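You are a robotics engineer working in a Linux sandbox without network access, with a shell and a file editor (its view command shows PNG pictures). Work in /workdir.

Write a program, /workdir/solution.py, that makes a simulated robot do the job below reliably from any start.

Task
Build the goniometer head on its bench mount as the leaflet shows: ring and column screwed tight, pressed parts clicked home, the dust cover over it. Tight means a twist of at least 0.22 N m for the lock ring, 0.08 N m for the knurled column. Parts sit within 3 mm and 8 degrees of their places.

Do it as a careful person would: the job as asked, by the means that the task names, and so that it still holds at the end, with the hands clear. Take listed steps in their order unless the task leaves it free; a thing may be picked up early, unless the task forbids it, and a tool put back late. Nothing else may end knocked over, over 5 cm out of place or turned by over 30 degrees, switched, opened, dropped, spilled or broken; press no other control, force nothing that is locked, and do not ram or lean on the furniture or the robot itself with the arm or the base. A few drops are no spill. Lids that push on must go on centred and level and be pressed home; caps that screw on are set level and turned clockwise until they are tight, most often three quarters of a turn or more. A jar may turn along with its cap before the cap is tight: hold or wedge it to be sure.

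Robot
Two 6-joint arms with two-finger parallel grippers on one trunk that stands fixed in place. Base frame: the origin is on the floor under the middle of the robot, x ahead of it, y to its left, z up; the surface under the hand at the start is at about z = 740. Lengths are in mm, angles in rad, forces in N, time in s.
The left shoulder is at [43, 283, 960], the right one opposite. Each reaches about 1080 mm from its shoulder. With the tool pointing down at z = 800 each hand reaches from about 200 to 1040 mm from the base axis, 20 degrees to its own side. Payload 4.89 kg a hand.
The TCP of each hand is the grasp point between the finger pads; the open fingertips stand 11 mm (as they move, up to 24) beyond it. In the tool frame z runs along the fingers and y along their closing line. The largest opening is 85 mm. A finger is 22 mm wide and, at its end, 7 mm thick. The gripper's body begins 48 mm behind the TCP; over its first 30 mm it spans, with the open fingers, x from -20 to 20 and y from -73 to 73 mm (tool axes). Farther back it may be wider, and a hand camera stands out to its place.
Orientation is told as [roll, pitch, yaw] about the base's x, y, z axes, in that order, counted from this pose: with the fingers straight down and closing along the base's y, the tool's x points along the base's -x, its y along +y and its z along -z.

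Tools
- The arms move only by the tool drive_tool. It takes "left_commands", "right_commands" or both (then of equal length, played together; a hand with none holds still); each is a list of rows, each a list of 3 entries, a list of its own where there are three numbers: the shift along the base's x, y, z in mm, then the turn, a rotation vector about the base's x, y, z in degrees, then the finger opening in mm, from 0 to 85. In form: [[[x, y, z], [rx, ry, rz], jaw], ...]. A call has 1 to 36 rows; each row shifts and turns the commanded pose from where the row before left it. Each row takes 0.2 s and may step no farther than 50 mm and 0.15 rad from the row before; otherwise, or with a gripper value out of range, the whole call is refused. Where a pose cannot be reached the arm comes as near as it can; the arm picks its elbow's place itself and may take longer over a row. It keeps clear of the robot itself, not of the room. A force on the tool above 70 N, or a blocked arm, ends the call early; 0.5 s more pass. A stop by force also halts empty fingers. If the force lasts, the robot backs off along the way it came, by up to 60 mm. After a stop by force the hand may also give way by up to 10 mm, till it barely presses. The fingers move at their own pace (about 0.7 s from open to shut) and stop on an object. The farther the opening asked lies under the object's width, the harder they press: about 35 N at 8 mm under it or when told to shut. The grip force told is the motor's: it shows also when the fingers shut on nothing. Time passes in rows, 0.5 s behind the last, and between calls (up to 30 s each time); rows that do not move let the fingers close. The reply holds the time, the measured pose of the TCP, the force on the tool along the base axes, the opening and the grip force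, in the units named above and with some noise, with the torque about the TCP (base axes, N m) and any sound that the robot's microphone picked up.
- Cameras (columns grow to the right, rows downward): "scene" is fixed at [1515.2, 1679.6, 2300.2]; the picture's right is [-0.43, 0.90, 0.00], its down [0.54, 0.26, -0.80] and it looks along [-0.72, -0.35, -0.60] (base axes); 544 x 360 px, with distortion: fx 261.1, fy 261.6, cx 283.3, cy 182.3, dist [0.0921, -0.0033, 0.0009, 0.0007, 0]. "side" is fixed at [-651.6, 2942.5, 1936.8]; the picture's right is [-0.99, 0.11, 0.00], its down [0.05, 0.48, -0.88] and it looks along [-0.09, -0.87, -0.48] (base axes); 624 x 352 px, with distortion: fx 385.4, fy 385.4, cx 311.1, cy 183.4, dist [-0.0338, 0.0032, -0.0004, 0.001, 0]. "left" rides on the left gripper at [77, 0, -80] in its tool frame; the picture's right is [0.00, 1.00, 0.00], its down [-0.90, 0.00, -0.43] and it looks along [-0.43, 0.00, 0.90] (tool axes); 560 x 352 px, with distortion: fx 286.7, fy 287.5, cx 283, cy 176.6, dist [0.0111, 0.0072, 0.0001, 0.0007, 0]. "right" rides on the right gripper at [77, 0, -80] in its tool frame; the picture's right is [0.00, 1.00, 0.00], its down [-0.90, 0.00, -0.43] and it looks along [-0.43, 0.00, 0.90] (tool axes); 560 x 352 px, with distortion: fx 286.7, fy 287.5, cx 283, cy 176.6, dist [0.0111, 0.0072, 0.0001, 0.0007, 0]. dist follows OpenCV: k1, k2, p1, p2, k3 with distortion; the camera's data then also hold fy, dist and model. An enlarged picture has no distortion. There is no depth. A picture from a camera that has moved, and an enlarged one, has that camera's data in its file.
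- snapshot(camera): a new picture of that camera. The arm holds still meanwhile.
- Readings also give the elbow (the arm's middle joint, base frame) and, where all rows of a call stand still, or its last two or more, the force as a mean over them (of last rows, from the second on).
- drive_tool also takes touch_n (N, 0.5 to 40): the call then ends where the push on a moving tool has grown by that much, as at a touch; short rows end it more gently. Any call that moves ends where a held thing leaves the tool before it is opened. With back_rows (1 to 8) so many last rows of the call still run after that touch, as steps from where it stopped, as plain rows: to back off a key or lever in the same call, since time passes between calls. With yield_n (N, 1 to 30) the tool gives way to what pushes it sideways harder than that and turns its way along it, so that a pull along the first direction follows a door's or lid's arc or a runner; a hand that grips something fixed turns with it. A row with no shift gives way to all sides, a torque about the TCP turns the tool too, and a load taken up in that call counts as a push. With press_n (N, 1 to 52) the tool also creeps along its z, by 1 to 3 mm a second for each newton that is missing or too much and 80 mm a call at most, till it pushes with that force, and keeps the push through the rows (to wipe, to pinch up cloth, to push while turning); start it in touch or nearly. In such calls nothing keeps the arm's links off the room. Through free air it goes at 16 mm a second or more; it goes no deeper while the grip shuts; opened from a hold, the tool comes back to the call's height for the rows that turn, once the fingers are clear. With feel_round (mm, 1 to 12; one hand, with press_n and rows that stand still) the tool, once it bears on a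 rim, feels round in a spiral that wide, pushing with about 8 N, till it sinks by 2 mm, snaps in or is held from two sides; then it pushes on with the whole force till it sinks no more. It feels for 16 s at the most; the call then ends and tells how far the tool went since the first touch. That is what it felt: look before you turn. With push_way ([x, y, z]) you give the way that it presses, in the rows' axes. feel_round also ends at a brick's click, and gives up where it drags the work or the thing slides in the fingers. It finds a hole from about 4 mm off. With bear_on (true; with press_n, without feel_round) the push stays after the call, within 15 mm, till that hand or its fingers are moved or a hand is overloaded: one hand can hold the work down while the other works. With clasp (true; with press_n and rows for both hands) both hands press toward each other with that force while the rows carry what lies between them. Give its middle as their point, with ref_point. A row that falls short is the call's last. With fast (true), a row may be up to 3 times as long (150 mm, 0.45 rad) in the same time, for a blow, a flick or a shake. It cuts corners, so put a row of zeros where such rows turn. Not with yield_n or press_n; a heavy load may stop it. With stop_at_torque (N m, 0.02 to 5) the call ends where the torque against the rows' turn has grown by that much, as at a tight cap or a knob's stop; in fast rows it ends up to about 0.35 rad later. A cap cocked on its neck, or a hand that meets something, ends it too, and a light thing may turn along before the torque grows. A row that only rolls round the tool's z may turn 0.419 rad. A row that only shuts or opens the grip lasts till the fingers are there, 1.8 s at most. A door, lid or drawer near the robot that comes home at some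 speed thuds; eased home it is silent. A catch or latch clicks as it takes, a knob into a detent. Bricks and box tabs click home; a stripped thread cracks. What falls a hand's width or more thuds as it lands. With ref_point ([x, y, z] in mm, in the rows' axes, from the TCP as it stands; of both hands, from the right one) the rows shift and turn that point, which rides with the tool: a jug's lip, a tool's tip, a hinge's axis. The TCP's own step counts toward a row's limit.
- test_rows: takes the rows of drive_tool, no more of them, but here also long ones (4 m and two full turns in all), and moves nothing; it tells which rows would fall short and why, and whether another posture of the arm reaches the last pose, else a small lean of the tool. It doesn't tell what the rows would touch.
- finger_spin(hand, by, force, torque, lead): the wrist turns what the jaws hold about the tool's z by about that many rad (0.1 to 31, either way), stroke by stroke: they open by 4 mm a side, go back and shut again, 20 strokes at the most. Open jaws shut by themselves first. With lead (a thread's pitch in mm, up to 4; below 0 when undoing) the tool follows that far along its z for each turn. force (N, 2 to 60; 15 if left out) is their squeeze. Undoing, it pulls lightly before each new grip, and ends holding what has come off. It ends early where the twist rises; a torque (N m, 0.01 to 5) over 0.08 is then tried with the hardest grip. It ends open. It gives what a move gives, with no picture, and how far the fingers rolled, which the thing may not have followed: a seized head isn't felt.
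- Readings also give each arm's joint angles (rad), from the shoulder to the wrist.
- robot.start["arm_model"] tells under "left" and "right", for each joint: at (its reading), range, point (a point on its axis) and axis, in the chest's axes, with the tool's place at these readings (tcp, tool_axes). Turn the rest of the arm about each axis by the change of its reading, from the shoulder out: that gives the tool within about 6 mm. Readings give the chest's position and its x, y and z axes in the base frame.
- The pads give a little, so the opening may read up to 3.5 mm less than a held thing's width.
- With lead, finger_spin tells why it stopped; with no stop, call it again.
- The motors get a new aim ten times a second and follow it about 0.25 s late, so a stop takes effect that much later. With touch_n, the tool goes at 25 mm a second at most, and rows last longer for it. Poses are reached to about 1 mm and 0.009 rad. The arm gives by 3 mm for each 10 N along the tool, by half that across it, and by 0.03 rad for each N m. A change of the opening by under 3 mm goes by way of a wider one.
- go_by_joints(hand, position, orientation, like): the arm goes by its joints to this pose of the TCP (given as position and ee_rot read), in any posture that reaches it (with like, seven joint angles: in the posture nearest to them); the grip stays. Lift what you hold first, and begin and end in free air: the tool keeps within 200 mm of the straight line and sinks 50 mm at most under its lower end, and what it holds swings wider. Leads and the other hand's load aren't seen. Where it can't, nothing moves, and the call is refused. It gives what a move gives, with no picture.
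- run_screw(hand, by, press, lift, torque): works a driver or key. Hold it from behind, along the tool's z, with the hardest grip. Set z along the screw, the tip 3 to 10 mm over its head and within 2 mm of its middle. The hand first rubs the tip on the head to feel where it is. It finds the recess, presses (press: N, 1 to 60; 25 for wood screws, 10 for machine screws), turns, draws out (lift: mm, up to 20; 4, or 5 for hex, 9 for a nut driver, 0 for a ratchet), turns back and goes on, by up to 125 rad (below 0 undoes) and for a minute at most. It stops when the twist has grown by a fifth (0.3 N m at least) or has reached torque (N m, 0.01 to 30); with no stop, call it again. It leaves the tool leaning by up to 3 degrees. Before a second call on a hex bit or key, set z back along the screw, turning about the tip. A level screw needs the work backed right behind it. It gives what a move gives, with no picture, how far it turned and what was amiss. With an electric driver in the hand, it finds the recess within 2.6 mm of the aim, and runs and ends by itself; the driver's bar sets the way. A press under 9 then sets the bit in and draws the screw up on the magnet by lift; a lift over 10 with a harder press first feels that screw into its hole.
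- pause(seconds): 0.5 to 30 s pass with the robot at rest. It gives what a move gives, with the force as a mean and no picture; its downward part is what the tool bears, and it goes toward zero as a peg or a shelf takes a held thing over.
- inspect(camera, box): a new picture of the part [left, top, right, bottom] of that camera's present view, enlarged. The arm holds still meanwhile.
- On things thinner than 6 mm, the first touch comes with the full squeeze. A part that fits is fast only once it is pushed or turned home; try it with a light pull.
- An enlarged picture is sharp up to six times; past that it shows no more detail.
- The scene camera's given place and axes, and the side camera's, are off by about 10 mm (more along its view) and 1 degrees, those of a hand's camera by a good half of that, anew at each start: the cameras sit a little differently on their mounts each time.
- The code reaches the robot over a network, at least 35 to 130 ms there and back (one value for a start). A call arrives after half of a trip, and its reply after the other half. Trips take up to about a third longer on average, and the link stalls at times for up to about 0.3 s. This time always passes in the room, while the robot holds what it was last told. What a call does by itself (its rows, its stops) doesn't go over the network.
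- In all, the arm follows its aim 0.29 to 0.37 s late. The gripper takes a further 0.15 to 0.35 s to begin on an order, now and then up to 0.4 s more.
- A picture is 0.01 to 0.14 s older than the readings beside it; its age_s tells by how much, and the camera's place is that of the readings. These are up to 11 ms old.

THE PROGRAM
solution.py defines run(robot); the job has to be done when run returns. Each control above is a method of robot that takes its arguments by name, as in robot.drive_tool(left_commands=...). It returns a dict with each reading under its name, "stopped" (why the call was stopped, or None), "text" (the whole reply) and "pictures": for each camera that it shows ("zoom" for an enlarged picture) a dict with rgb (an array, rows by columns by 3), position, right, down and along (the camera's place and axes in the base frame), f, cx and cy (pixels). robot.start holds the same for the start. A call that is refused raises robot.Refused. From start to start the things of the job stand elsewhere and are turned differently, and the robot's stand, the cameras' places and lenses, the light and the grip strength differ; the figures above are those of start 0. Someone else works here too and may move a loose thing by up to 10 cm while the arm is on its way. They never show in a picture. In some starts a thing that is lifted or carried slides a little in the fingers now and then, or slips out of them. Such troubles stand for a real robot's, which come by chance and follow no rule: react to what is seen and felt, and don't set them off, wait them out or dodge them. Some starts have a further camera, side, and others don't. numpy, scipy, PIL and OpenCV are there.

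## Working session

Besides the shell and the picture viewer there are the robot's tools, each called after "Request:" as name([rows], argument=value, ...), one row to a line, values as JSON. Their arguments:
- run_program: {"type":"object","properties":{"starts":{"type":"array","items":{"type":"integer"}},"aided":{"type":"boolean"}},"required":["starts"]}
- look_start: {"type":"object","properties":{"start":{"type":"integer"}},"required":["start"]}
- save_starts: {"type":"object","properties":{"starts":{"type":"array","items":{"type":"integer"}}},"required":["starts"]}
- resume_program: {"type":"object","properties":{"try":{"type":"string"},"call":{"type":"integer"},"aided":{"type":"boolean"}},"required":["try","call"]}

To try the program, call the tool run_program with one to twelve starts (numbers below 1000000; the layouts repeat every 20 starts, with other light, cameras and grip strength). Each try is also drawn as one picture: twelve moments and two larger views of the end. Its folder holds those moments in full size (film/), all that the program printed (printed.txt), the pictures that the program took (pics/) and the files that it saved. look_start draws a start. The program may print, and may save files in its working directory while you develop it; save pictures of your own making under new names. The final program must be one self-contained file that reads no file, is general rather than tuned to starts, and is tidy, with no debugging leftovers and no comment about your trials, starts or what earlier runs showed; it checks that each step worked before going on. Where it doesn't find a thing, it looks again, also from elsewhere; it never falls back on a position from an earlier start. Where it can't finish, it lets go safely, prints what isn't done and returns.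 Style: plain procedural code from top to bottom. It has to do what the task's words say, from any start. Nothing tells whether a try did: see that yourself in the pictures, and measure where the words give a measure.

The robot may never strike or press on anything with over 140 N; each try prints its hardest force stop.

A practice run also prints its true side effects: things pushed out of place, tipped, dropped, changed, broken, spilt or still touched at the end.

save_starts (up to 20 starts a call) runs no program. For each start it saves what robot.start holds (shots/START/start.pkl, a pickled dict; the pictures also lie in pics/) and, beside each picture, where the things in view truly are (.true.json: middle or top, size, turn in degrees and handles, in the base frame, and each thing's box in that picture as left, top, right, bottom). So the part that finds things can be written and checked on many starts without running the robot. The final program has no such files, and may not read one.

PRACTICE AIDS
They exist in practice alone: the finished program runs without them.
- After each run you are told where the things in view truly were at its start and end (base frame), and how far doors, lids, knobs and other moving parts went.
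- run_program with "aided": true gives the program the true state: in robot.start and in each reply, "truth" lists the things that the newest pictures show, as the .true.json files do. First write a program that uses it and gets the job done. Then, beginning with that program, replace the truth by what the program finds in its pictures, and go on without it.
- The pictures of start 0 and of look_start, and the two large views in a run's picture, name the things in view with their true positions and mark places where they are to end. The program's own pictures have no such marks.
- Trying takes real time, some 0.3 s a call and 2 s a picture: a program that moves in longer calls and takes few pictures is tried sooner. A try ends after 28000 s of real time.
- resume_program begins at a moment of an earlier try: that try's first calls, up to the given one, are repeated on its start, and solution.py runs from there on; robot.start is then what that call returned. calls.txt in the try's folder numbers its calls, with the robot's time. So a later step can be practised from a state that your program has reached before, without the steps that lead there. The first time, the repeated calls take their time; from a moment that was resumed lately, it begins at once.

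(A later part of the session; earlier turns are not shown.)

```bash
cd /workdir && cat src/a_geometry.py src/b_*.py
```

```text
"""Builds the goniometer head on its bench mount and puts the dust cover over it.

Things are found by fitting edge models to the hand cameras' pictures. Poses are 4 x 4
matrices in the base frame, lengths are in mm, and a part's origin is the middle of its foot.
"""
import itertools
import math

import cv2
import numpy as np
from numpy.linalg import inv, norm
from scipy.spatial import ConvexHull
from scipy.spatial.transform import Rotation


# ---------------------------------------------------------------- poses

def frame(x=0.0, y=0.0, z=0.0, yaw=0.0):
    c, s = math.cos(math.radians(yaw)), math.sin(math.radians(yaw))
    return np.array([[c, -s, 0, x], [s, c, 0, y], [0, 0, 1, z], [0, 0, 0, 1.0]])


def turned(rotation, about=(0, 0, 0)):
    """The pose change that turns by a rotation vector (rad) about a point."""
    T = np.eye(4)
    T[:3, :3] = cv2.Rodrigues(np.array(rotation, float))[0]
    T[:3, 3] = about - T[:3, :3] @ about
    return T


def pitched(degrees):
    return turned([0, math.radians(degrees), 0])


def put(T, points):
    return np.asarray(points, float) @ T[:3, :3].T + T[:3, 3]


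def rotation_of(T):
    return Rotation.from_matrix(T[:3, :3]).as_rotvec()


def yaw_of(T):
    return math.degrees(math.atan2(T[1, 0] - T[0, 1], T[0, 0] + T[1, 1]))


def tilt_of(T):
    return math.degrees(math.acos(np.clip(T[2, 2], -1, 1)))


def wrapped(degrees):
    return (degrees + 180) % 360 - 180


def onto(a, b):
    """The shortest rotation vector that takes direction a to direction b."""
    axis = np.cross(a, b)
    return axis / max(norm(axis), 1e-9) * math.atan2(norm(axis), np.dot(a, b))


# ---------------------------------------------------------------- shapes

def lathe(*profile, x=0.0, y=0.0):
    return "lathe", np.array(profile, float), np.array([x, y, 0.0])


def circle(radius, z, x=0.0, y=0.0):
    return lathe((radius, z), x=x, y=y)


def solid(corners):
    return "solid", np.array(corners, float), np.zeros(3)


def box(x0, x1, y0, y1, z0, z1):
    return solid(list(itertools.product((x0, x1), (y0, y1), (z0, z1))))


def quarter_turned(pieces):
    R = frame(yaw=-90)
    return [(kind, put(R, data) if kind == "solid" else data, put(R, at)) for kind, data, at in pieces]


def build(*pieces, step=1.0):
    """Edge points, convex hulls and cones of a shape.

    An edge row holds point, direction and the normals of the two faces beside it. Only a
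    chamfer's edges keep those normals: they count only where they form the outline.
    """
    edges, cones, corners = [], [], []
    for kind, data, at in pieces:
        if kind == "solid":
            hull = ConvexHull(data)
            corners.append(data)
            for i, k in itertools.product(range(len(hull.simplices)), range(3)):
                j = hull.neighbors[i, k]
                if j > i and hull.equations[i, :3] @ hull.equations[j, :3] < 0.995:
                    edges.append(straight_edge(*data[np.delete(hull.simplices[i], k)], step))
            continue
        sides = np.diff(np.vstack([(0, data[0, 1]), data, (0, data[-1, 1])]), axis=0)
        for i, (r, z) in enumerate(data):
            out = ring_of(max(16, int(2 * np.pi * r / step)))
            chamfer = len(data) > 1 and any(s.all() and norm(s) < 2.2 for s in sides[i:i + 2])
            faces = [chamfer * (out * dz - [0, 0, dr]) for dr, dz in sides[i:i + 2]]
            edges.append(np.hstack([at + out * r + [0, 0, z], np.cross([0, 0, 1], out), *faces]))
        for (r0, z0), (r1, z1) in zip(data, data[1:]):
            if z1 > z0:
                cones.append((at, r0, z0, r1, z1))
                corners.append(np.vstack([at + ring_of(24) * r + [0, 0, z] for r, z in ((r0, z0), (r1, z1))]))
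    hulls = [np.unique(ConvexHull(c).equations.round(5), axis=0) for c in corners]
    weights = [ConvexHull(c).volume for c in corners]
    middle = np.average([c.mean(0) for c in corners], axis=0, weights=weights)
    edges = np.vstack(edges)
    return dict(edges=edges, points=edges[:, :3], hulls=hulls, cones=cones, corners=corners, step=step,
                bounds=[(c.min(0), c.max(0)) for c in corners], middle=middle,
                radius=norm(edges[:, :3] - middle, axis=1).max())


def ring_of(count):
    a = np.arange(count) * 2 * np.pi / count
    return np.c_[np.cos(a), np.sin(a), 0 * a]


def straight_edge(a, b, step):
    count = max(2, int(norm(b - a) / step))
    rows = np.zeros((count, 12))
    rows[:, :3] = a + np.outer((np.arange(count) + 0.5) / count, b - a)
    rows[:, 3:6] = (b - a) / norm(b - a)
    return rows


def dovetail(z):
    """What a slide runs on: end wall, dovetail and the hole for the stop pin."""
    section = ((15.3, 4.7, 0), (15.3, 7, 5), (-10, 4.7, 0), (-10, 7, 5), (-15, 3, 0), (-15, 4.5, 3))
    ridge = solid([(x, side * y, z + h) for side in (-1, 1) for x, y, h in section])
    return [box(15.3, 20.6, -15, 15, z, z + 7), ridge, circle(2.1, z, x=-21.6)]


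def runners(left, right):
    return [solid([(x, side * y, z) for x in (-15, 15) for y, z in ((4.9, 0), (7.6, 5.2), (end, 0), (end, 5.2))])
            for side, end in ((1, left), (-1, right))]


SHAPES = dict(
    mount=build(lathe((55, 0), (55, 11.2), (54.2, 12), (35.2, 12), (35.2, 18.4), (34, 20), (17.9, 20), (17.9, 31.6),
                      (4, 32), (4, 37), (3, 38)),
                lathe((1.4, 32), (1.4, 34.5), (0.9, 35), x=12), box(-51.3, -41.7, -15.15, 15.15, 12.2, 12.3)),
    base=build(lathe((18, 0), (18, 6), (13, 6), (13, 23), (12, 24), (4, 24), (4, 29), (3, 30)),
               lathe((1.4, 24), (1.4, 26.5), (0.9, 27), x=9.3), circle(4.2, 0), circle(1.8, 0, x=12)),
    ring=build(lathe((25, 0), (25, 16.6), (24.6, 17)), circle(13.6, 17), circle(25, 12), circle(18.5, 0)),
    rail=build(*quarter_turned([box(-29.1, 20.6, -15, 15, 0, 7)] + dovetail(7)), circle(1.8, 7, x=9.3),
               circle(4.2, 0), circle(1.8, 0, x=9.3), circle(2.1, 0, y=21.6)),
    lower=build(box(-29.1, 20.6, -15, 15, 5.2, 12), *dovetail(12), *quarter_turned(runners(20.6, 29.1))),
    upper=build(box(-15, 15, -15, 15, 5.2, 12), *runners(15, 15), lathe((2.9, 12), (2.9, 19.3), (2.2, 20))),
    pin=build(lathe((1.85, 0), (1.85, 6), (5.3, 6), (6, 6.7), (6, 29.2), (5.2, 30)), step=0.7),
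    column=build(lathe((6.5, 0), (6.5, 13), (10.8, 13), (10.8, 23.2), (10, 24), (3, 24), (3, 29.2), (2.2, 30)),
                 circle(3.5, 0), circle(6.5, 9), step=0.7),
    cup=build(lathe((8.5, 0), (9, 0.5), (9, 13.5), (8.5, 14)), circle(6.5, 14), circle(3.6, 0), circle(9, 6), circle(9, 10),
              step=0.7),
    sample=build(lathe((5.3, 0), (6, 0.7), (6, 11), (5, 12), (0.5, 12), (0.5, 21)), step=0.7),
    cover=build(lathe((39, 0), (39, 141), (10, 141), (10, 159), (9, 160)), step=2),
    leaflet=build(solid([(x + d, y, z) for x, z in ((0, 0), (96, 265)) for d in (0, 1) for y in (-210, 210)]), step=4),
    board=build(box(-110, 150, -310, 310, -8, 0), box(-30, 70, 298, 310, 0, 16), box(-30, 70, -310, -298, 0, 16),
                box(-74, -56, -180, -100, 0, 8), box(-72.5, -57.5, 125.5, 160.5, 0, 8),
                lathe((2.5, 0), (2.5, 6), x=15, y=-120), lathe((2.5, 0), (2.5, 6), x=15, y=-190),
                lathe((8.7, 0), (8.7, 12), x=-50, y=-250), circle(8.7, 16, x=-50, y=-250), step=2),
)
KEY = build(lathe((1.4, 24), (1.4, 26.5), (0.9, 27), x=9.3), step=0.3)
ROUND = ("mount", "base", "ring", "pin", "column", "cup", "sample", "cover")
COLOUR = dict(mount="black", base="grey", ring="gold", rail="grey", lower="blue", upper="red", pin="dark",
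              column="gold", cup="dark", sample="orange", cover="dark")
TABLE_Z, BOARD_Z = 740.0, 748.0
WALL = 630   # the bench ends at a wall, this far to the right of the board's middle
PAD = 130

CAMERA = frame(77, 0, -80) @ pitched(-25.47) @ frame(yaw=90)


def fingertip(opening):
    """How far the fingertips stand beyond the TCP."""
    return np.interp(opening, (0, 12, 20, 30, 40, 50, 60, 85), (23.9, 24.3, 24.1, 23.5, 22.3, 20.7, 18.8, 10.8))


def corners_of(boxes):
    return np.array([list(itertools.product(*b.reshape(3, 2))) for b in boxes])


def hand_boxes(opening, shut):
    """The room that the hand takes between two openings, as rows of x0, x1, y0, y1, z0, z1 in the tool frame."""
    y, z = opening / 2, fingertip(shut)
    return np.array([
        (-11, 11, shut / 2, y + 7.5, z - 40, z), (-11, 11, -y - 7.5, -shut / 2, z - 40, z),
        (-11, 11, y, y + 14, z - 40, z - 6), (-11, 11, -y - 14, -y, z - 40, z - 6),
        (-14, 14, -y - 32, y + 32, -90, z - 40), (-20, 20, -y / 2 - 51, y / 2 + 51, -90, z - 54),
        (-20, 20, -y / 4 - 64, y / 4 + 64, -100, z - 68), (-55, 98, -20, 20, -130, -82), (-40, 40, -40, 40, -280, -100)])


# ---------------------------------------------------------------- pictures

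def view_of(picture, tool, offset, opening):
    """A picture with its camera's pose, and the fingers that may hide things in it."""
    boxes = corners_of(hand_boxes(opening, opening)[:5])
    boxes[4][:, 2] = boxes[4][:, 2].clip(-45, None)
    return dict(rgb=picture["rgb"], f=picture["f"], centre=np.array([picture["cx"], picture["cy"]]) - 0.5,
                T=tool @ CAMERA @ offset, fingers=[(b, tool) for b in boxes],
                blockers=[([np.unique(ConvexHull(b).equations, axis=0) for b in boxes], tool)])


def project(view, points):
    q = put(inv(view["T"]), points)
    return view["centre"] + view["f"] * q[..., :2] / np.maximum(q[..., 2:], 1)


def on_plane(view, pixels, z):
    """Where the rays of these pixels meet the level plane at height z."""
    flat = (np.asarray(pixels, float) - view["centre"]) / view["f"]
    rays = np.concatenate([flat, np.ones_like(flat[..., :1])], -1) @ view["T"][:3, :3].T
    eye = view["T"][:3, 3]
    return eye + rays * (z - eye[2]) / rays[..., 2:]


def inside(view, pixels, margin=3):
    height, width = view["rgb"].shape[:2]
    return (pixels > margin).all(-1) & (pixels < (width - 1 - margin, height - 1 - margin)).all(-1)


def gradients(view):
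    """Colour gradients as a share of the brightness round about."""
    if "gradients" not in view:
        smooth = cv2.GaussianBlur(view["rgb"].astype(np.float32), (0, 0), 0.8)
        level = 8 * (cv2.GaussianBlur(smooth, (0, 0), 6) + 20)
        view["gradients"] = cv2.Sobel(smooth, -1, 1, 0) / level, cv2.Sobel(smooth, -1, 0, 1) / level
    return view["gradients"]


def hidden(hulls, points, eye):
    covered = np.zeros(len(points), bool)
    for planes in hulls:
        start = points @ planes[:, :3].T + planes[:, 3] + 0.03
        slope = (eye - points) @ planes[:, :3].T
        t = -start / np.where(np.abs(slope) < 1e-9, 1e-9, slope)
        covered |= np.where(slope < 0, t, 0).max(1).clip(0) < np.where(slope >= 0, t, 1).min(1)
    return covered


def visible_edges(shape, T, view, most=900):
    """Edge points that the view shows, each with the normal of the plane through edge and eye."""
    eye = put(inv(T), view["T"][:3, 3])
    edges = shape["edges"]
    sight = eye - edges[:, :3]
    rows = [edges[(edges[:, 6:9] * sight).sum(1) * (edges[:, 9:] * sight).sum(1) <= 0]]
    for at, r0, z0, r1, z1 in shape["cones"]:
        e = eye - at
        c = (r0 + (r1 - r0) / (z1 - z0) * (e[2] - z0)) / max(norm(e[:2]), 1e-6)
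        if abs(c) < 0.9 and z1 - z0 > 1.7:
            for a in math.atan2(e[1], e[0]) + np.array([-1, 1]) * math.acos(c):
                out = np.array([math.cos(a), math.sin(a), 0])
                rows.append(straight_edge(at + out * r0 + [0, 0, z0], at + out * r1 + [0, 0, z1], shape["step"]))
    rows = np.vstack(rows)
    rows = rows[::1 + len(rows) // most]
    rows = rows[~hidden(shape["hulls"], rows[:, :3], eye)]
    normals = np.cross(rows[:, 3:6], rows[:, :3] - eye)
    size = norm(normals, axis=1)
    points = put(T, rows[:, :3])
    keep = size > 0.25 * norm(rows[:, :3] - eye, axis=1)
    for hulls, B in view["blockers"]:
        keep &= ~hidden(hulls, put(inv(B), points), put(inv(B), view["T"][:3, 3]))
    return points[keep], normals[keep] / size[keep, None] @ T[:3, :3].T


def measure(shape, T, view, reach):
    """Per edge point: place, normal, offset (mm) of the picture's nearest edge, and its strength."""
    points, normals = visible_edges(shape, T, view)
    pixels = project(view, points)
    keep = inside(view, pixels)
    if keep.sum() < 5:
        return np.zeros((0, 3)), np.zeros((0, 3)), np.zeros(0), np.zeros(0)
    points, normals, pixels = points[keep], normals[keep], pixels[keep]
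    across = (normals @ view["T"][:3, :3])[:, :2]
    mm = put(inv(view["T"]), points)[:, 2] / view["f"] * norm(across, axis=1)
    across /= norm(across, axis=1)[:, None]
    along = across[:, ::-1] * [-1, 1]
    span = max(1.5, reach / np.median(mm))
    steps = np.arange(-math.ceil(span) - 1, math.ceil(span) + 2)
    gx, gy = 0, 0
    for aside in (-2, 0, 2):
        at = (pixels[:, None] + steps[:, None] * across[:, None] + aside * along[:, None]).astype(np.float32)
        gx, gy = (g + cv2.remap(image, at, None, cv2.INTER_LINEAR) / 3 for g, image in zip((gx, gy), gradients(view)))
    first, second = (norm(gx * d[:, None, :1] + gy * d[:, None, 1:], axis=2) for d in (across, along))
    s = np.maximum(first - second, 0)
    peaks = (s[:, 1:-1] >= s[:, :-2]) & (s[:, 1:-1] > s[:, 2:])
    worth = np.sqrt(s[:, 1:-1]) * peaks * np.exp(-0.5 * (steps[1:-1] / (0.8 * span)) ** 2)
    best = worth.argmax(1) + 1
    low, top, high = (s[np.arange(len(s)), best + k] for k in (-1, 0, 1))
    offsets = steps[best] + np.clip(0.5 * (low - high) / np.minimum(low - 2 * top + high, -1e-9), -0.5, 0.5)
    return points, normals, offsets * mm, np.minimum(top / 0.03, 1) * (worth.max(1) > 0)


def robust_step(J, errors, strengths, scale, slack, gone):
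    """Least squares that shrugs off outliers and keeps each unknown within its slack."""
    stiffness = (0.3 / np.asarray(slack, float)) ** 2
    x = np.zeros(J.shape[1])
    for width in (0.6, 0.4, 0.3, 0.3, 0.3):
        w = strengths / (1 + ((errors - J @ x) / (scale * width)) ** 2)
        x = np.linalg.solve(J.T @ (J * w[:, None]) + np.diag(stiffness), J.T @ (w * errors) - stiffness * gone)
    return x, strengths * np.exp(-0.5 * ((errors - J @ x) / (0.5 * scale)) ** 2)


def fit(shape, T, views, slack, reaches=(2.5, 1.5, 1.0, 0.6, 0.4, 0.4)):
    """Pulls a pose onto the pictures' edges. Returns it with the share of edges that match."""
    start = T
    for reach in reaches:
        points, normals, errors, strengths = map(np.concatenate, zip(*[measure(shape, T, v, reach) for v in views]))
        if len(points) < 12:
            return T, 0.0
        middle = put(T, shape["middle"])
        gone = np.r_[middle - put(start, shape["middle"]), rotation_of(T @ inv(start))]
        J = np.c_[normals, np.cross(points - middle, normals)]
        x, match = robust_step(J, errors, strengths, reach, slack, gone)
        T = frame(*x[:3]) @ turned(x[3:], middle) @ T
    return T, float(match.mean())


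def support(shape, T, views):
    """The edge points that the pictures bear out, less a toll for each one that they don't."""
    _, _, errors, strengths = map(np.concatenate, zip(*[measure(shape, T, view, 0.5) for view in views]))
    return (strengths * np.exp(-0.5 * (errors / 0.25) ** 2) - 0.35).sum()


def edge_maps(view, zoom):
    """Edge strength (per cent) for 12 directions, on a copy of the picture scaled by zoom."""
    if zoom not in view:
        gx, gy = gradients(dict(rgb=cv2.resize(view["rgb"], None, fx=zoom, fy=zoom, interpolation=cv2.INTER_AREA)))
        xx, xy, yy = (np.einsum("ijk,ijk->ij", a, b) for a, b in ((gx, gx), (gx, gy), (gy, gy)))
        maps = []
        for c, s, _ in ring_of(24)[:12].astype(np.float32):
            across = c * c * xx + 2 * c * s * xy + s * s * yy
            edge = np.maximum(np.sqrt(across.clip(0)) - 1.5 * np.sqrt((xx + yy - across).clip(0)) - 0.004, 0)
            edge *= 100 / (edge + 0.03)
            maps.append(np.round(cv2.GaussianBlur(edge, (0, 0), 0.8) - 0.7 * cv2.GaussianBlur(edge, (0, 0), 5)).astype(np.int8))
        view[zoom] = np.pad(maps, ((0, 0), (PAD, PAD), (PAD, PAD)))
    return view[zoom]


def locate(shape, poses, view, radius, grain=0.6):
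    """Slides each pose sideways to where its edges match best. Returns (match, pose), best first."""
    depth = put(inv(view["T"]) @ poses[0], shape["middle"])[2]
    zoom = min(1.0, 1.5 ** round(math.log(max(depth, 60) / view["f"] / grain, 1.5)))
    maps = edge_maps(view, zoom)
    r = min(int(radius * view["f"] * zoom / max(depth, 60)) + 1, PAD // 2)
    found = []
    for T in poses:
        points, normals = visible_edges(shape, T, view, 400)
        across = normals @ view["T"][:3, :3]
        bins = np.round(np.arctan2(across[:, 1], across[:, 0]) * 12 / np.pi).astype(int) % 12
        pixels = np.round((project(view, points) + 0.5) * zoom - 0.5).astype(int) + PAD
        total = np.zeros((2 * r + 1, 2 * r + 1), np.int32)
        for (u, v), k in zip(pixels.tolist(), bins):
            if r <= u < maps.shape[2] - r and r <= v < maps.shape[1] - r:
                total += maps[k, v - r:v + r + 1, u - r:u + r + 1]
        v, u = np.unravel_index(total.argmax(), total.shape)
        middle = put(T, shape["middle"])
        there = on_plane(view, project(view, middle) + np.array([u - r, v - r]) / zoom, middle[2])
        found.append((total[v, u] / 100 / max(len(points), 30), frame(*(there - middle)) @ T))
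    return sorted(found, key=lambda f: -f[0])


def calibrate(views, mount):
    """How a hand's camera sits on its gripper, from views of the mount. Also gives the mount's pose."""
    shape, offset, own = SHAPES["mount"], np.eye(4), []
    for view in views:
        sight = put(mount, shape["middle"]) - view["T"][:3, 3]
        depths = [frame(*(sight * k / norm(sight))) @ mount for k in range(-24, 25, 4)]
        tries = [fit(shape, T, [view], (20, 20, 20, 0.002, 0.002, 0.1)) for _, T in locate(shape, depths, view, 22)[:2]]
        own.append(max(tries, key=lambda f: f[1])[0])
    for scale in (30, 3, 1.5, 0.8, 0.5, 0.4, 0.4):
        rows = []
        for view, T in zip(views, own):
            T = T if scale > 1 else mount
            points, normals, errors, strengths = measure(shape, T, view, min(scale, 0.8))
            shared = put(mount @ inv(T), points)
            R, eye = view["T"][:3, :3], view["T"][:3, 3]
            rows.append(np.c_[-normals @ R, -np.cross(shared - eye, normals) @ R, normals[:, :2],
                              np.cross(shared - mount[:3, 3], normals)[:, 2],
                              errors + ((points - shared) * normals).sum(1), strengths])
        rows = np.vstack(rows)
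        x, match = robust_step(rows[:, :9], rows[:, 9], rows[:, 10], scale, (5, 5, 5, 0.01, 0.01, 0.01, 50, 50, 0.5),
                               np.r_[offset[:3, 3], rotation_of(offset), 0, 0, 0])
        change = frame(*x[:3]) @ turned(x[3:6])
        own = [view["T"] @ change @ inv(view["T"]) @ T for view, T in zip(views, own)]
        for view in views:
            view["T"] = view["T"] @ change
        offset, mount = offset @ change, frame(*x[6:8]) @ mount @ frame(yaw=math.degrees(x[8]))
    return offset, mount, float(match.mean())
```

```bash
cd /workdir && cat src/c_*.py src/d_*.py
```

```text
# ---------------------------------------------------------------- what is where

scenery = {}   # board, leaflet
built = {}     # the mount and what is fitted to it
loose = {}     # parts that lie about
RESTING = (20, 20, 0.005, 5e-4, 5e-4, 1)   # a fit's slack for a part that can only shift and turn on its support


def kind_of(name):
    return name.rstrip("12")


def ground(points):
    """Height of the table, the board and its fittings, or the mount, under these points."""
    heights = np.full(len(points), TABLE_Z)
    if "board" in scenery:
        local = put(inv(scenery["board"]), points)[:, :2]
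        x, y = local.T
        for low, high in SHAPES["board"]["bounds"]:
            heights[(x > low[0]) & (x < high[0]) & (y > low[1]) & (y < high[1])] = BOARD_Z + high[2]
        distance = norm(points[:, :2] - built["mount"][:2, 3], axis=1)
        heights[distance < 55] = BOARD_Z + 12
        heights[distance < 35] = BOARD_Z + 20
    return heights


def settled(shape, T, rounds=3):
    """The pose in which a part comes to rest near this one."""
    for _ in range(rounds):
        points, middle = put(T, shape["points"][::2]), put(T, shape["middle"])
        lifts = np.c_[points[:, :2] - middle[:2], ground(points) - points[:, 2]]
        faces = ConvexHull(np.vstack([lifts, [0, 0, -999]])).equations
        faces = faces[faces[:, 2] > 0.05]
        a, b, c, d = faces[np.argmax(faces[:, 3] / faces[:, 2])]
        T = frame(z=-d / c) @ turned(onto([0, 0, 1], [a, b, c]), middle) @ T
    return T


def resting_ways(kind):
    """The orientations in which a part can lie on a flat surface, upright first."""
    shape = SHAPES[kind]
    if "ways" not in shape:
        starts = [pitched(a) for a in (0, 90, 166)]
        if kind not in ROUND:
            starts += [pitched(90) @ frame(yaw=a) for a in (90, 180, 270)]
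        shape["ways"] = []
        for T in starts:
            T = settled(shape, T, 6)
            T[:3, 3] -= put(T, shape["middle"]) * [1, 1, 0] + [0, 0, TABLE_Z]
            shape["ways"].append(T)
    return shape["ways"]


def near_step(shape, T):
    return np.ptp(ground(put(T, shape["middle"]) + ring_of(16) * (shape["radius"] + 3))) > 0


def tipped(shape, T, shifts):
    """The different poses in which a part could rest here if the steps lay a little aside."""
    poses = [settled(shape, T)]
    for shift in np.vstack([ring_of(4) * length for length in shifts]) if near_step(shape, T) else ():
        pose = frame(*-shift) @ settled(shape, frame(*shift) @ T)
        if all(norm(rotation_of(pose @ inv(other))) > 0.015 * max(shifts) for other in poses):
            poses.append(pose)
    return poses


def guesses(kind, view, pixel, upright):
    """Poses in which a part of this kind would show at that pixel."""
    shape, poses = SHAPES[kind], []
    if kind == "mount":
        return [frame(*on_plane(view, pixel, BOARD_Z + 12)[:2], BOARD_Z)]
    if kind == "cover" and upright:
        knob = on_plane(view, pixel, BOARD_Z + 155)
        return [turned(0.16 * a, knob) @ frame(*knob[:2], BOARD_Z - 3) for a in [np.zeros(3), *ring_of(8)]]
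    for way in resting_ways(kind)[:1] if upright else resting_ways(kind)[1:]:
        spot = on_plane(view, pixel, BOARD_Z + put(way, shape["middle"])[2])
        symmetric = kind in ROUND and abs(way[2, 2]) > 0.99
        for yaw in range(0, 1 if symmetric else 180 if kind == "upper" and upright else 360, 12):
            T = frame(*spot[:2], ground(spot[None])[0], yaw) @ way
            if near_step(shape, T):
                poses += tipped(shape, T, (2, 4, 6, 9) if symmetric else (7,))
                if symmetric:
                    poses += [frame(z=3) @ turned(0.5 * a, put(T, shape["middle"])) @ T for a in ring_of(4)]
            poses.append(T)
    return poses


def colours(view):
    if "colours" not in view:
        smooth = cv2.GaussianBlur(view["rgb"].astype(np.float32) / 255, (0, 0), 1.2)
        hue, strength, light = cv2.split(cv2.cvtColor(smooth, cv2.COLOR_RGB2HSV))
        window = np.ones((int(42 * view["f"] / max(view["T"][2, 3] - BOARD_Z, 120)) | 1,) * 2, np.uint8)
        shade = light / (cv2.morphologyEx(cv2.blur(light, (7, 7)), cv2.MORPH_CLOSE, window) + 1e-3)
        view["colours"] = dict(
            gold=(hue > 30) & (hue < 52) & (strength > 0.42), orange=(hue > 15) & (hue < 32) & (strength > 0.65),
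            red=((hue < 15) | (hue > 345)) & (strength > 0.45), blue=(hue > 205) & (hue < 240) & (strength > 0.42),
            dark=(shade < 0.58) & (strength < 0.4), black=(light < 0.55 * np.median(light)) & (strength < 0.4),
            grey=(shade > 0.4) & (strength < 0.36), bright=(strength > 0.42) & (light > 0.15))
    return view["colours"]


def silhouette(view, pieces):
    """The pixels covered by (corners, pose) pieces."""
    mask = np.zeros(view["rgb"].shape[:2], np.uint8)
    for corners, T in pieces:
        if put(inv(view["T"]) @ T, corners)[:, 2].min() > 30:
            cv2.fillConvexPoly(mask, cv2.convexHull(project(view, put(T, corners)).astype(np.int32)), 1)
    return mask


def painted(kind, T, view):
    """The pixels where a part would show its colour; of the clear cover, that is the knob."""
    return silhouette(view, [(corners, T) for corners in SHAPES[kind]["corners"][-1 if kind == "cover" else 0:]])


def likeness(kind, T, view):
    """How well a part explains its patch of the picture: its colour inside and not around, and all edges there."""
    shape = SHAPES[kind]
    per_mm = view["f"] / max(put(inv(view["T"]) @ T, shape["middle"])[2], 60)
    body = painted(kind, T, view)
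    if body.sum() < 20:
        return 0.0
    x, y, width, height = cv2.boundingRect(body)
    edge = int(6 * per_mm)
    patch = np.s_[max(y - edge, 0):y + height + edge, max(x - edge, 0):x + width + edge]
    gap = cv2.distanceTransform(1 - body[patch], cv2.DIST_L2, 3) / per_mm
    paint = colours(view)[COLOUR[kind]][patch]
    worth = min(1.0, paint[gap == 0].mean() / 0.6)
    if COLOUR[kind] != "grey":
        worth *= np.clip(1.2 - 1.3 * paint[(gap > 2) & (gap < 5)].sum() / max(((gap > 2) & (gap < 5)).sum(), 1), 0.1, 1)
    drawn = np.ones_like(body)
    pixels = project(view, visible_edges(shape, T, view, 9999)[0])
    worth *= inside(view, project(view, put(T, shape["points"]))).mean() ** 3
    drawn[tuple(np.round(pixels[inside(view, pixels)]).astype(int).T[::-1])] = 0
    near = cv2.distanceTransform(drawn[patch], cv2.DIST_L2, 3) < 1 + 0.7 * shape["step"] * per_mm
    strong = (norm(np.dstack([g[patch] for g in gradients(view)]), axis=2) - 0.03).clip(0, 0.08) * (gap < 3)
    return worth * (strong * near).sum() / max(strong.sum(), 1e-6)


def spots(kind, view):
    """Places, not explained by known things, round which this kind of part may lie: (worth, pixel, point)."""
    height = BOARD_Z + (155 if kind == "cover" else 12)
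    per_mm = view["f"] / max(view["T"][2, 3] - height, 100)
    disc = cv2.getStructuringElement(cv2.MORPH_ELLIPSE, (2 * int(3 * per_mm) + 1,) * 2)
    colour, known = COLOUR[kind], list(view["fingers"])
    if kind not in ("mount", "cover"):
        for name, T in {**scenery, **built, **loose}.items():
            if colour in ("grey", "dark") or name == "leaflet":
                known += [(c, T) for c in SHAPES[kind_of(name)]["corners"][int(name in ("board", "cover")):]]
    taken = silhouette(view, known)
    if colour == "grey":
        rim = silhouette(view, [(SHAPES["board"]["corners"][0], scenery["board"])])
        taken |= colours(view)["bright"] | cv2.morphologyEx(rim, cv2.MORPH_GRADIENT, disc[::2, ::2])
        edges = (norm(np.dstack(gradients(view)), axis=2) - 0.025).clip(0, 0.05) * (1 - cv2.dilate(taken, disc))
        worth = cv2.GaussianBlur(edges * 50, (0, 0), 12 * per_mm)
    else:
        mask = cv2.morphologyEx((1 - taken) & colours(view)[colour], cv2.MORPH_OPEN, disc)
        sigma = per_mm * dict(mount=30, ring=17, cover=8).get(kind, 0.45 * SHAPES[kind]["radius"])
        worth = cv2.GaussianBlur(mask.astype(np.float32), (0, 0), sigma)
    window = np.ones((int(20 * per_mm) | 1,) * 2, np.uint8)
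    peaks = ((worth >= cv2.dilate(worth, window)) & (worth > 0.15)).astype(np.uint8)
    pixels = cv2.connectedComponentsWithStats(cv2.dilate(peaks, disc))[3][1:]
    return [(worth[int(v), int(u)], np.array([u, v]), on_plane(view, (u, v), height)) for u, v in pixels]


def may_lie_at(point, kind):
    if kind == "mount":
        return True
    x, y, _ = put(inv(scenery["leaflet"]), point) if "leaflet" in scenery else (-99, 0, 0)
    return norm(point[:2] - built["mount"][:2, 3]) > 30 and (x < (40 if kind == "cover" else 8) or abs(y) > 215)


def refined(kind, T, views):
    """Fits a guess of a loose part. Returns how well it matches, and the pose."""
    shape = SHAPES[kind]
    if kind == "mount":
        around = project(views[0], put(T, ring_of(360) * -46.5 + [0, 0, 12])).astype(np.float32)
        light = cv2.remap(views[0]["rgb"], around[None], None, cv2.INTER_LINEAR)[0].sum(1)
        label = np.argmax(np.convolve(np.tile(light, 3), np.ones(37), "same")[360:720])
        T, match = fit(shape, T @ frame(yaw=label), views, (20, 20, 8, 0.002, 0.002, 1))
    elif kind == "cover":
        T, match = fit(shape, T, views, (20, 20, 1, 0.1, 0.1, 0.1), (8, 5, 3, 2, 1.2, 1.2))
    else:
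        T, match = fit(shape, T, views, (20, 20, 0.1, 0.02, 0.02, 1), (3, 2, 1.2))
        T, match = max((fit(shape, pose, views, RESTING, (1.5, 1.0, 0.6, 0.6)) for pose in tipped(shape, T, (1, 2.5))),
                       key=lambda f: f[1] - 0.03 * put(f[0], shape["middle"])[2])
    return match * np.mean([likeness(kind, T, view) for view in views]), T


def notched(T, view):
    """Above zero where the upper slide's groove shows in its ends, below zero where it shows in its sides."""
    T, total = fit(SHAPES["upper"], T, [view], (3, 3, 0.005, 5e-4, 5e-4, 0.01))[0], 0.0
    patch = np.array(list(itertools.product([15], (-2, 0, 2), (1.2, 2.2, 3.2))))
    for quarter in range(4):
        face = T @ frame(yaw=90 * quarter)
        sight = put(inv(face), view["T"][:3, 3]) - [15, 0, 0]
        pixels = project(view, put(face, [patch + [0, y, 0] for y in (0, -11, 11)])).astype(np.float32)
        if sight[0] > 0.15 * norm(sight) and inside(view, pixels).all():
            shades = cv2.remap(view["rgb"], pixels, None, cv2.INTER_LINEAR).mean(1) + 10
            hues = shades / shades.sum(1, keepdims=True)
            contrast = norm(hues[1:] - hues[0], axis=1).min() + 0.2 * abs(np.log(shades[1:].sum(1) / shades[0].sum())).min()
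            total += (-1) ** quarter * sight[0] / norm(sight) * (min(contrast, 0.14) - 0.06)
    return total


def likeliest(kind, T, views, slack):
    """Fits a pose and settles which way round the part lies, among the ways that look almost the same."""
    shape, poses = SHAPES[kind], [T]
    if kind in ("ring", "pin", "cup"):
        lying = abs(T[2, 2]) < 0.5
        across = np.cross([0, 0, 1], T[:3, 2]) if lying else T[:3, 0]
        middle = [0, 0, 18 if kind == "pin" and lying else shape["points"][:, 2].max() / 2]
        poses.append(turned(np.pi * across / norm(across), put(T, middle)) @ T)
    tries = [fit(shape, pose, views, slack, (1.5, 1.0, 0.6, 0.4, 0.4)) for pose in poses]
    T, match = max(tries, key=lambda f: support(shape, f[0], views) + 4 * (f is tries[0]))
    if kind == "upper" and sum(notched(T, view) for view in views) < -0.007:
        T = T @ frame(yaw=90)
    return T, match


def keyed(T, views):
    """The base's pose, turned to where the views show its key."""
    for turns in (range(0, 360, 3), np.arange(-4, 4.1, 0.5)):
        T = max((T @ frame(yaw=yaw) for yaw in turns), key=lambda pose: support(KEY, pose, views))
    return T


def sightings(kind, views, upright, near=None, together=False):
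    """What looks like this kind of part, as (match, kind, pose). With together, all views count at once."""
    places = [(worth, pixel, view) for view in views[:1 if together else None] for worth, pixel, point in spots(kind, view)
              if may_lie_at(point, kind) and (near is None or norm(point[:2] - near[:2]) < 45)]
    most = 60 if kind == "cover" and upright else 6 if COLOUR[kind] == "grey" else 12
    shape, found = SHAPES[kind], []
    roughs = [(locate(shape, guesses(kind, view, pixel, upright), view, min(0.8 * shape["radius"], 24)), view)
              for _, pixel, view in sorted(places, key=lambda place: -place[0])[:most]]
    for rough, view in sorted(roughs, key=lambda r: -r[0][0][0])[:4 if kind in ("cover", "mount") else None]:
        for worth, T in rough[:4]:
            if worth > max(0.1, 0.75 * rough[0][0]):
                match, T = refined(kind, T, views if together else [view])
                found.append((match * (1 if upright else 0.85), kind, T))
    return found


def stitched(tiles):
    """One view from four enlarged pictures taken from the same place, evened out in brightness."""
    images = []
    for i, tile in enumerate(tiles):
        height, width = tile["rgb"].shape[:2]
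        shift = tiles[0]["centre"] - tile["centre"] - (i % 2 * width, i // 2 * height)
        images.append(cv2.warpAffine(tile["rgb"].astype(np.float32) + 1, np.c_[np.eye(2), shift], (width, height),
                                     borderMode=cv2.BORDER_REPLICATE))
    rows = [np.hstack([a, b * np.median(a[:, -3] / b[:, 2], axis=0)]) for a, b in (images[:2], images[2:])]
    whole = np.vstack([rows[0], rows[1] * np.median(rows[0][-3] / rows[1][2], axis=0)])
    return dict(tiles[0], rgb=whole.clip(0, 255).astype(np.uint8))


def find_scenery(views):
    mount = built["mount"]
    scenery["board"] = fit(SHAPES["board"], mount, views, (20, 20, 0.01, 1e-4, 1e-4, 0.1), (6, 4, 2.5, 1.5, 1))[0]
    shape, most = SHAPES["leaflet"], 40
    for view in views:
        poses = [mount @ frame(x, y, TABLE_Z - BOARD_Z, yaw) for x in (180, 210, 240) for y in range(-150, 151, 30)
                 for yaw in (-2, 0, 2)]
        poses = [T for T in poses if inside(view, project(view, put(T, shape["points"]))).sum() > 40]
        for _, T in locate(shape, poses, view, 17, 1.2)[:12] if poses else ():
            T, match = fit(shape, T, views, (20, 20, 0.01, 1e-4, 1e-4, 0.1), (4, 2.5, 1.5, 1.2))
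            matched = match ** 2 * sum(len(measure(shape, T, v, 1)[0]) for v in views)
            if matched > most and put(inv(mount), T[:3, 3])[0] > 162:
                scenery["leaflet"], most = T, matched
    return most


# ---------------------------------------------------------------- the arms

SIDE = dict(left=1, right=-1)
DOWN = np.diag([-1.0, 1, -1, 1])   # the tool pointing down
UP = np.array([0, 0, 1.0])
GIVE = np.array([0.15, 0.15, 0.42])   # mm that the arm gives for each newton
now = {}       # the robot and its newest readings
aim = {}       # each hand's commanded pose
jaw = {}       # and opening
seating = {}   # how each camera sits on its gripper
held = {}      # the part in the fingers: name, hand, width, and its pose in the tool frame


class Setback(Exception):
    """A step has failed, and the part at hand has to be looked for anew."""


def ask(control, **arguments):
    now.update(getattr(now["robot"], control)(**arguments))
    now["snaps"] += "snap" in now["text"] or "click" in now["text"]
    if held and now[held["hand"] + "_opening"] < held["width"] - 5:
        hand = held["hand"]
        aim[hand] = pose_of(hand)
        held.clear()
        raise Setback("it has left the fingers")


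def pose_of(hand):
    T = frame(*now[hand + "_position"])
    T[:3, :3] = Rotation.from_euler("xyz", now[hand + "_ee_rot"]).as_matrix()
    return T @ DOWN


def force_on(hand):
    return np.array(now[hand + "_contact_force"])


def arm_at(hand, angles):
    """The tool's pose and each joint's point and axis at these joint angles."""
    model, T, joints = now["arm_model"][hand], frame(*now["chest position"]), []
    for point, axis, angle in zip(np.array(model["point"]), np.array(model["axis"]), angles - model["at"]):
        joints.append((put(T, point), T[:3, :3] @ axis))
        T = T @ turned(axis * angle, point)
    tool = frame(*model["tcp"])
    tool[:3, :3] = np.transpose(model["tool_axes"])
    return T @ tool, *np.transpose(joints, (1, 0, 2))


def angles_for(hand, T):
    """The joint angles that give a tool pose with the elbow up, or None where that is out of reach."""
    model = now["arm_model"][hand]
    angles = np.array(model["at"], float)
    angles[6] -= SIDE[hand] * math.radians(yaw_of(inv(arm_at(hand, angles)[0]) @ T))
    for _ in range(25):
        tool, points, axes = arm_at(hand, angles)
        error = np.r_[(T[:3, 3] - tool[:3, 3]) / 300, rotation_of(T @ inv(tool))]
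        if norm(error) < 0.003:
            angles[6] = math.radians(wrapped(math.degrees(angles[6])))
            low, high = np.transpose(model["range"]) + np.outer([1, -1], [0.1, 0.1, -1, 0.25, 0.1, 0.1, 0.06])
            return angles if (angles > low).all() and (angles < high).all() and math.sin(angles[5]) > 0.35 else None
        J = np.c_[np.cross(axes, tool[:3, 3] - points) / 300, axes].T
        step = J.T @ np.linalg.solve(J @ J.T + 1e-3 * np.eye(6), error)
        angles += step / max(1, 2 * np.abs(step).max())
    return None


def way(hand, start, goal, step=45, turn=0.14):
    """Poses along the straight way to a goal, with the wrist going round the way that its range allows."""
    swing = onto(start[:3, 2], goal[:3, 2])
    twist = yaw_of(inv(turned(swing) @ start) @ goal)
    ends = [angles_for(hand, T) for T in (start, goal)] if abs(twist) > 20 else [None, None]
    if ends[1] is not None:
        roll = ends[1][6] - (now[hand + "_joint angles"] if ends[0] is None else ends[0])[6]
        twist += 360 * round((-SIDE[hand] * math.degrees(roll) - twist) / 360)
    shift = goal[:3, 3] - start[:3, 3]
    count = 1 + int(max(norm(shift) / step, math.hypot(norm(swing), math.radians(twist)) / turn))
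    poses = [turned(swing * k, start[:3, 3]) @ start @ frame(yaw=twist * k) for k in np.arange(1, count + 1) / count]
    return [frame(*(shift * (i + 1) / count)) @ T for i, T in enumerate(poses)]


def drive(hand, poses, rest=0, **options):
    """Takes the tool through these poses, a row each, and rests. False if it was stopped or fell short."""
    poses = [aim[hand], *poses]
    poses += poses[-1:] * rest
    rows = [[(b[:3, 3] - a[:3, 3]).tolist(), np.degrees(rotation_of(b @ inv(a))).tolist(), float(jaw[hand])]
            for a, b in zip(poses, poses[1:])]
    for first in range(0, len(rows), 36):
        ask("drive_tool", **{hand + "_commands": rows[first:first + 36]}, **options)
        if now["stopped"] or "out of reach" in now["text"]:
            aim[hand] = pose_of(hand)
            return False
    aim[hand], felt = poses[-1], frame(*(-force_on(hand) * GIVE)) @ pose_of(hand)
    if "press_n" in options or rest > 1 and norm(felt[:3, 3] - aim[hand][:3, 3]) > 2.2:
        aim[hand] = felt
    return True


def move(hand, goal, step=45, rest=0, **options):
    return drive(hand, way(hand, aim[hand], goal, step), rest, **options)


def shift(hand, by, step=10, rest=0, **options):
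    return move(hand, frame(*by) @ aim[hand], step, rest, **options)


def set_jaw(hand, opening):
    if abs(opening - jaw[hand]) > 0.1:
        jaw[hand] = opening
        drive(hand, [], 1)


def home_in(hand, goal, point=(0, 0, 0), within=(0.45, 0.45, 1.2)):
    """Nudges the tool, in free air, until a point that rides with it is where the goal pose puts it."""
    for attempt in range(4):
        error = put(goal, point) - put(pose_of(hand), point)
        if norm(error / within) < 1 + 0.25 * attempt or norm(force_on(hand)) > 4:
            break
        shift(hand, error * 0.7, rest=2)
    aim[hand] = frame(*(put(pose_of(hand), point) - put(goal, point))) @ goal


def relax(hand, across=np.zeros(3)):
    """Gives way, except along the given direction, until the tool hardly bears on anything."""
    for _ in range(3):
        force = force_on(hand) - (force_on(hand) @ across) * across
        if norm(force) < 2.8:
            break
        shift(hand, force * GIVE, rest=2)


# ---------------------------------------------------------------- keeping clear

def skin(shape):
    """Points all over a shape."""
    if "skin" not in shape:
        step, points = 2.5 * shape["step"], [shape["points"]]
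        for planes, (low, high) in zip(shape["hulls"], shape["bounds"]):
            grid = np.mgrid[tuple(slice(a, b + step, step) for a, b in zip(low, high))].reshape(3, -1).T
            outside = grid @ planes[:, :3].T + planes[:, 3]
            near = np.abs(outside.max(1)) < 0.6 * step
            grid = grid[near] - outside[near].max(1)[:, None] * planes[outside[near].argmax(1), :3]
            points.append(grid[(grid @ planes[:, :3].T + planes[:, 3]).max(1) < 0.1])
        shape["skin"] = np.vstack(points)
    return shape["skin"]


def obstacles(*without):
    """Rows of x, y, z and the berth to give that point, for everything that stands on the table."""
    rows = [np.zeros((0, 4))]
    for name, T in {**scenery, **built, **loose}.items():
        if name not in without:
            points = put(T, skin(SHAPES[kind_of(name)]))
            if name == "board":
                edges = put(T, SHAPES[name]["points"])
                points = np.vstack([points[points[:, 2] > BOARD_Z + 0.5], edges[edges[:, 2] > BOARD_Z - 0.5]])
            berth = dict(cover=6, leaflet=7).get(name, 1.5 if name in built or name == "board" else 2.5)
            rows.append(np.c_[points, np.full(len(points), berth)])
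    return np.vstack(rows)


def clearance(T, boxes, cloud):
    """The least gap between boxes that ride with the tool and the obstacles or the ground."""
    corners = put(T, corners_of(boxes).reshape(-1, 3))
    near = ((cloud[:, :3] > corners.min(0) - 30) & (cloud[:, :3] < corners.max(0) + 30)).all(1)
    points = put(inv(T), cloud[near, :3])
    gaps = [(norm(points - points.clip(b[::2], b[1::2]), axis=1) - cloud[near, 3]).min(initial=30) for b in boxes]
    return min(*gaps, (corners[:, 2] - ground(corners)).min())


def arm_fits(hand, T, cloud):
    """Whether the arm reaches a pose with its wrist and forearm clear of everything."""
    angles = angles_for(hand, T)
    if angles is None:
        return False
    chain = arm_at(hand, angles)[1][3:]
    balls = np.vstack([np.linspace(a, b, 8) for a, b in zip(chain, chain[1:])])
    cloud = cloud[cloud[:, 2] > balls[:, 2].min() - 75][::3]
    if balls[:, 2].min() < BOARD_Z + 75 or (balls[:, 1] * SIDE[hand]).min() < -230:
        return False
    if "board" in scenery and balls[:, 1].min() < scenery["board"][1, 3] - WALL + 92:
        return False
    return (norm(balls[:, None] - cloud[:, :3], axis=2).T > np.interp(range(24), (18, 23), (72, 52))).all()


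def outline(hand, opening):
    """The hand and its load as boxes in the tool frame."""
    if held.get("hand") != hand:
        return hand_boxes(opening, opening)
    points = put(held["pose"], SHAPES[kind_of(held["name"])]["points"])
    return np.vstack([hand_boxes(held["width"], held["width"]), np.c_[points.min(0), points.max(0)].ravel()])


def at_least(T, z):
    return frame(z=max(0, z - T[2, 3])) @ T


def cleared(hand, T, gap):
    """The pose, raised as far as is needed to leave this gap round the hand."""
    boxes, cloud = outline(hand, 85), obstacles()
    while clearance(T, boxes, cloud) < gap:
        T = frame(z=10) @ T
    return T


def travel(hand, goal, opening=None, rest=3, lowest=950):
    """Goes up, across and down to a goal. A load is carried no higher than is safe."""
    cloud, start = obstacles(), aim[hand]
    boxes = outline(hand, max(now[hand + "_opening"], opening or 0))
    for level in range(830 if held else lowest, 1120, 30):
        across = way(hand, at_least(start, level), at_least(goal, level), 25)
        if all(clearance(T, boxes, cloud) > 10 for T in across) and all(arm_fits(hand, T, cloud) for T in across[::3]):
            break
    else:
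        level = 1040
    stops = [start, at_least(start, level), at_least(goal, level), goal]
    legs = [way(hand, a, b, 25 if held else 45) if norm(a - b) > 1e-6 else [] for a, b in zip(stops, stops[1:])]
    arrived = True
    if opening is not None and abs(opening - jaw[hand]) > 0.1:
        arrived = drive(hand, legs.pop(0))
        jaw[hand] = opening
    if not (arrived and drive(hand, [T for leg in legs for T in leg[:] + leg[-1:]], rest)):
        raise Setback("the arm was stopped on its way")


def park(hand):
    goal = frame(430, 420 * SIDE[hand], 1060) @ DOWN
    if norm(aim[hand] - goal) > 5:
        travel(hand, goal, 85, rest=0)


def make_way_for(hand):
    park("right" if hand == "left" else "left")
```

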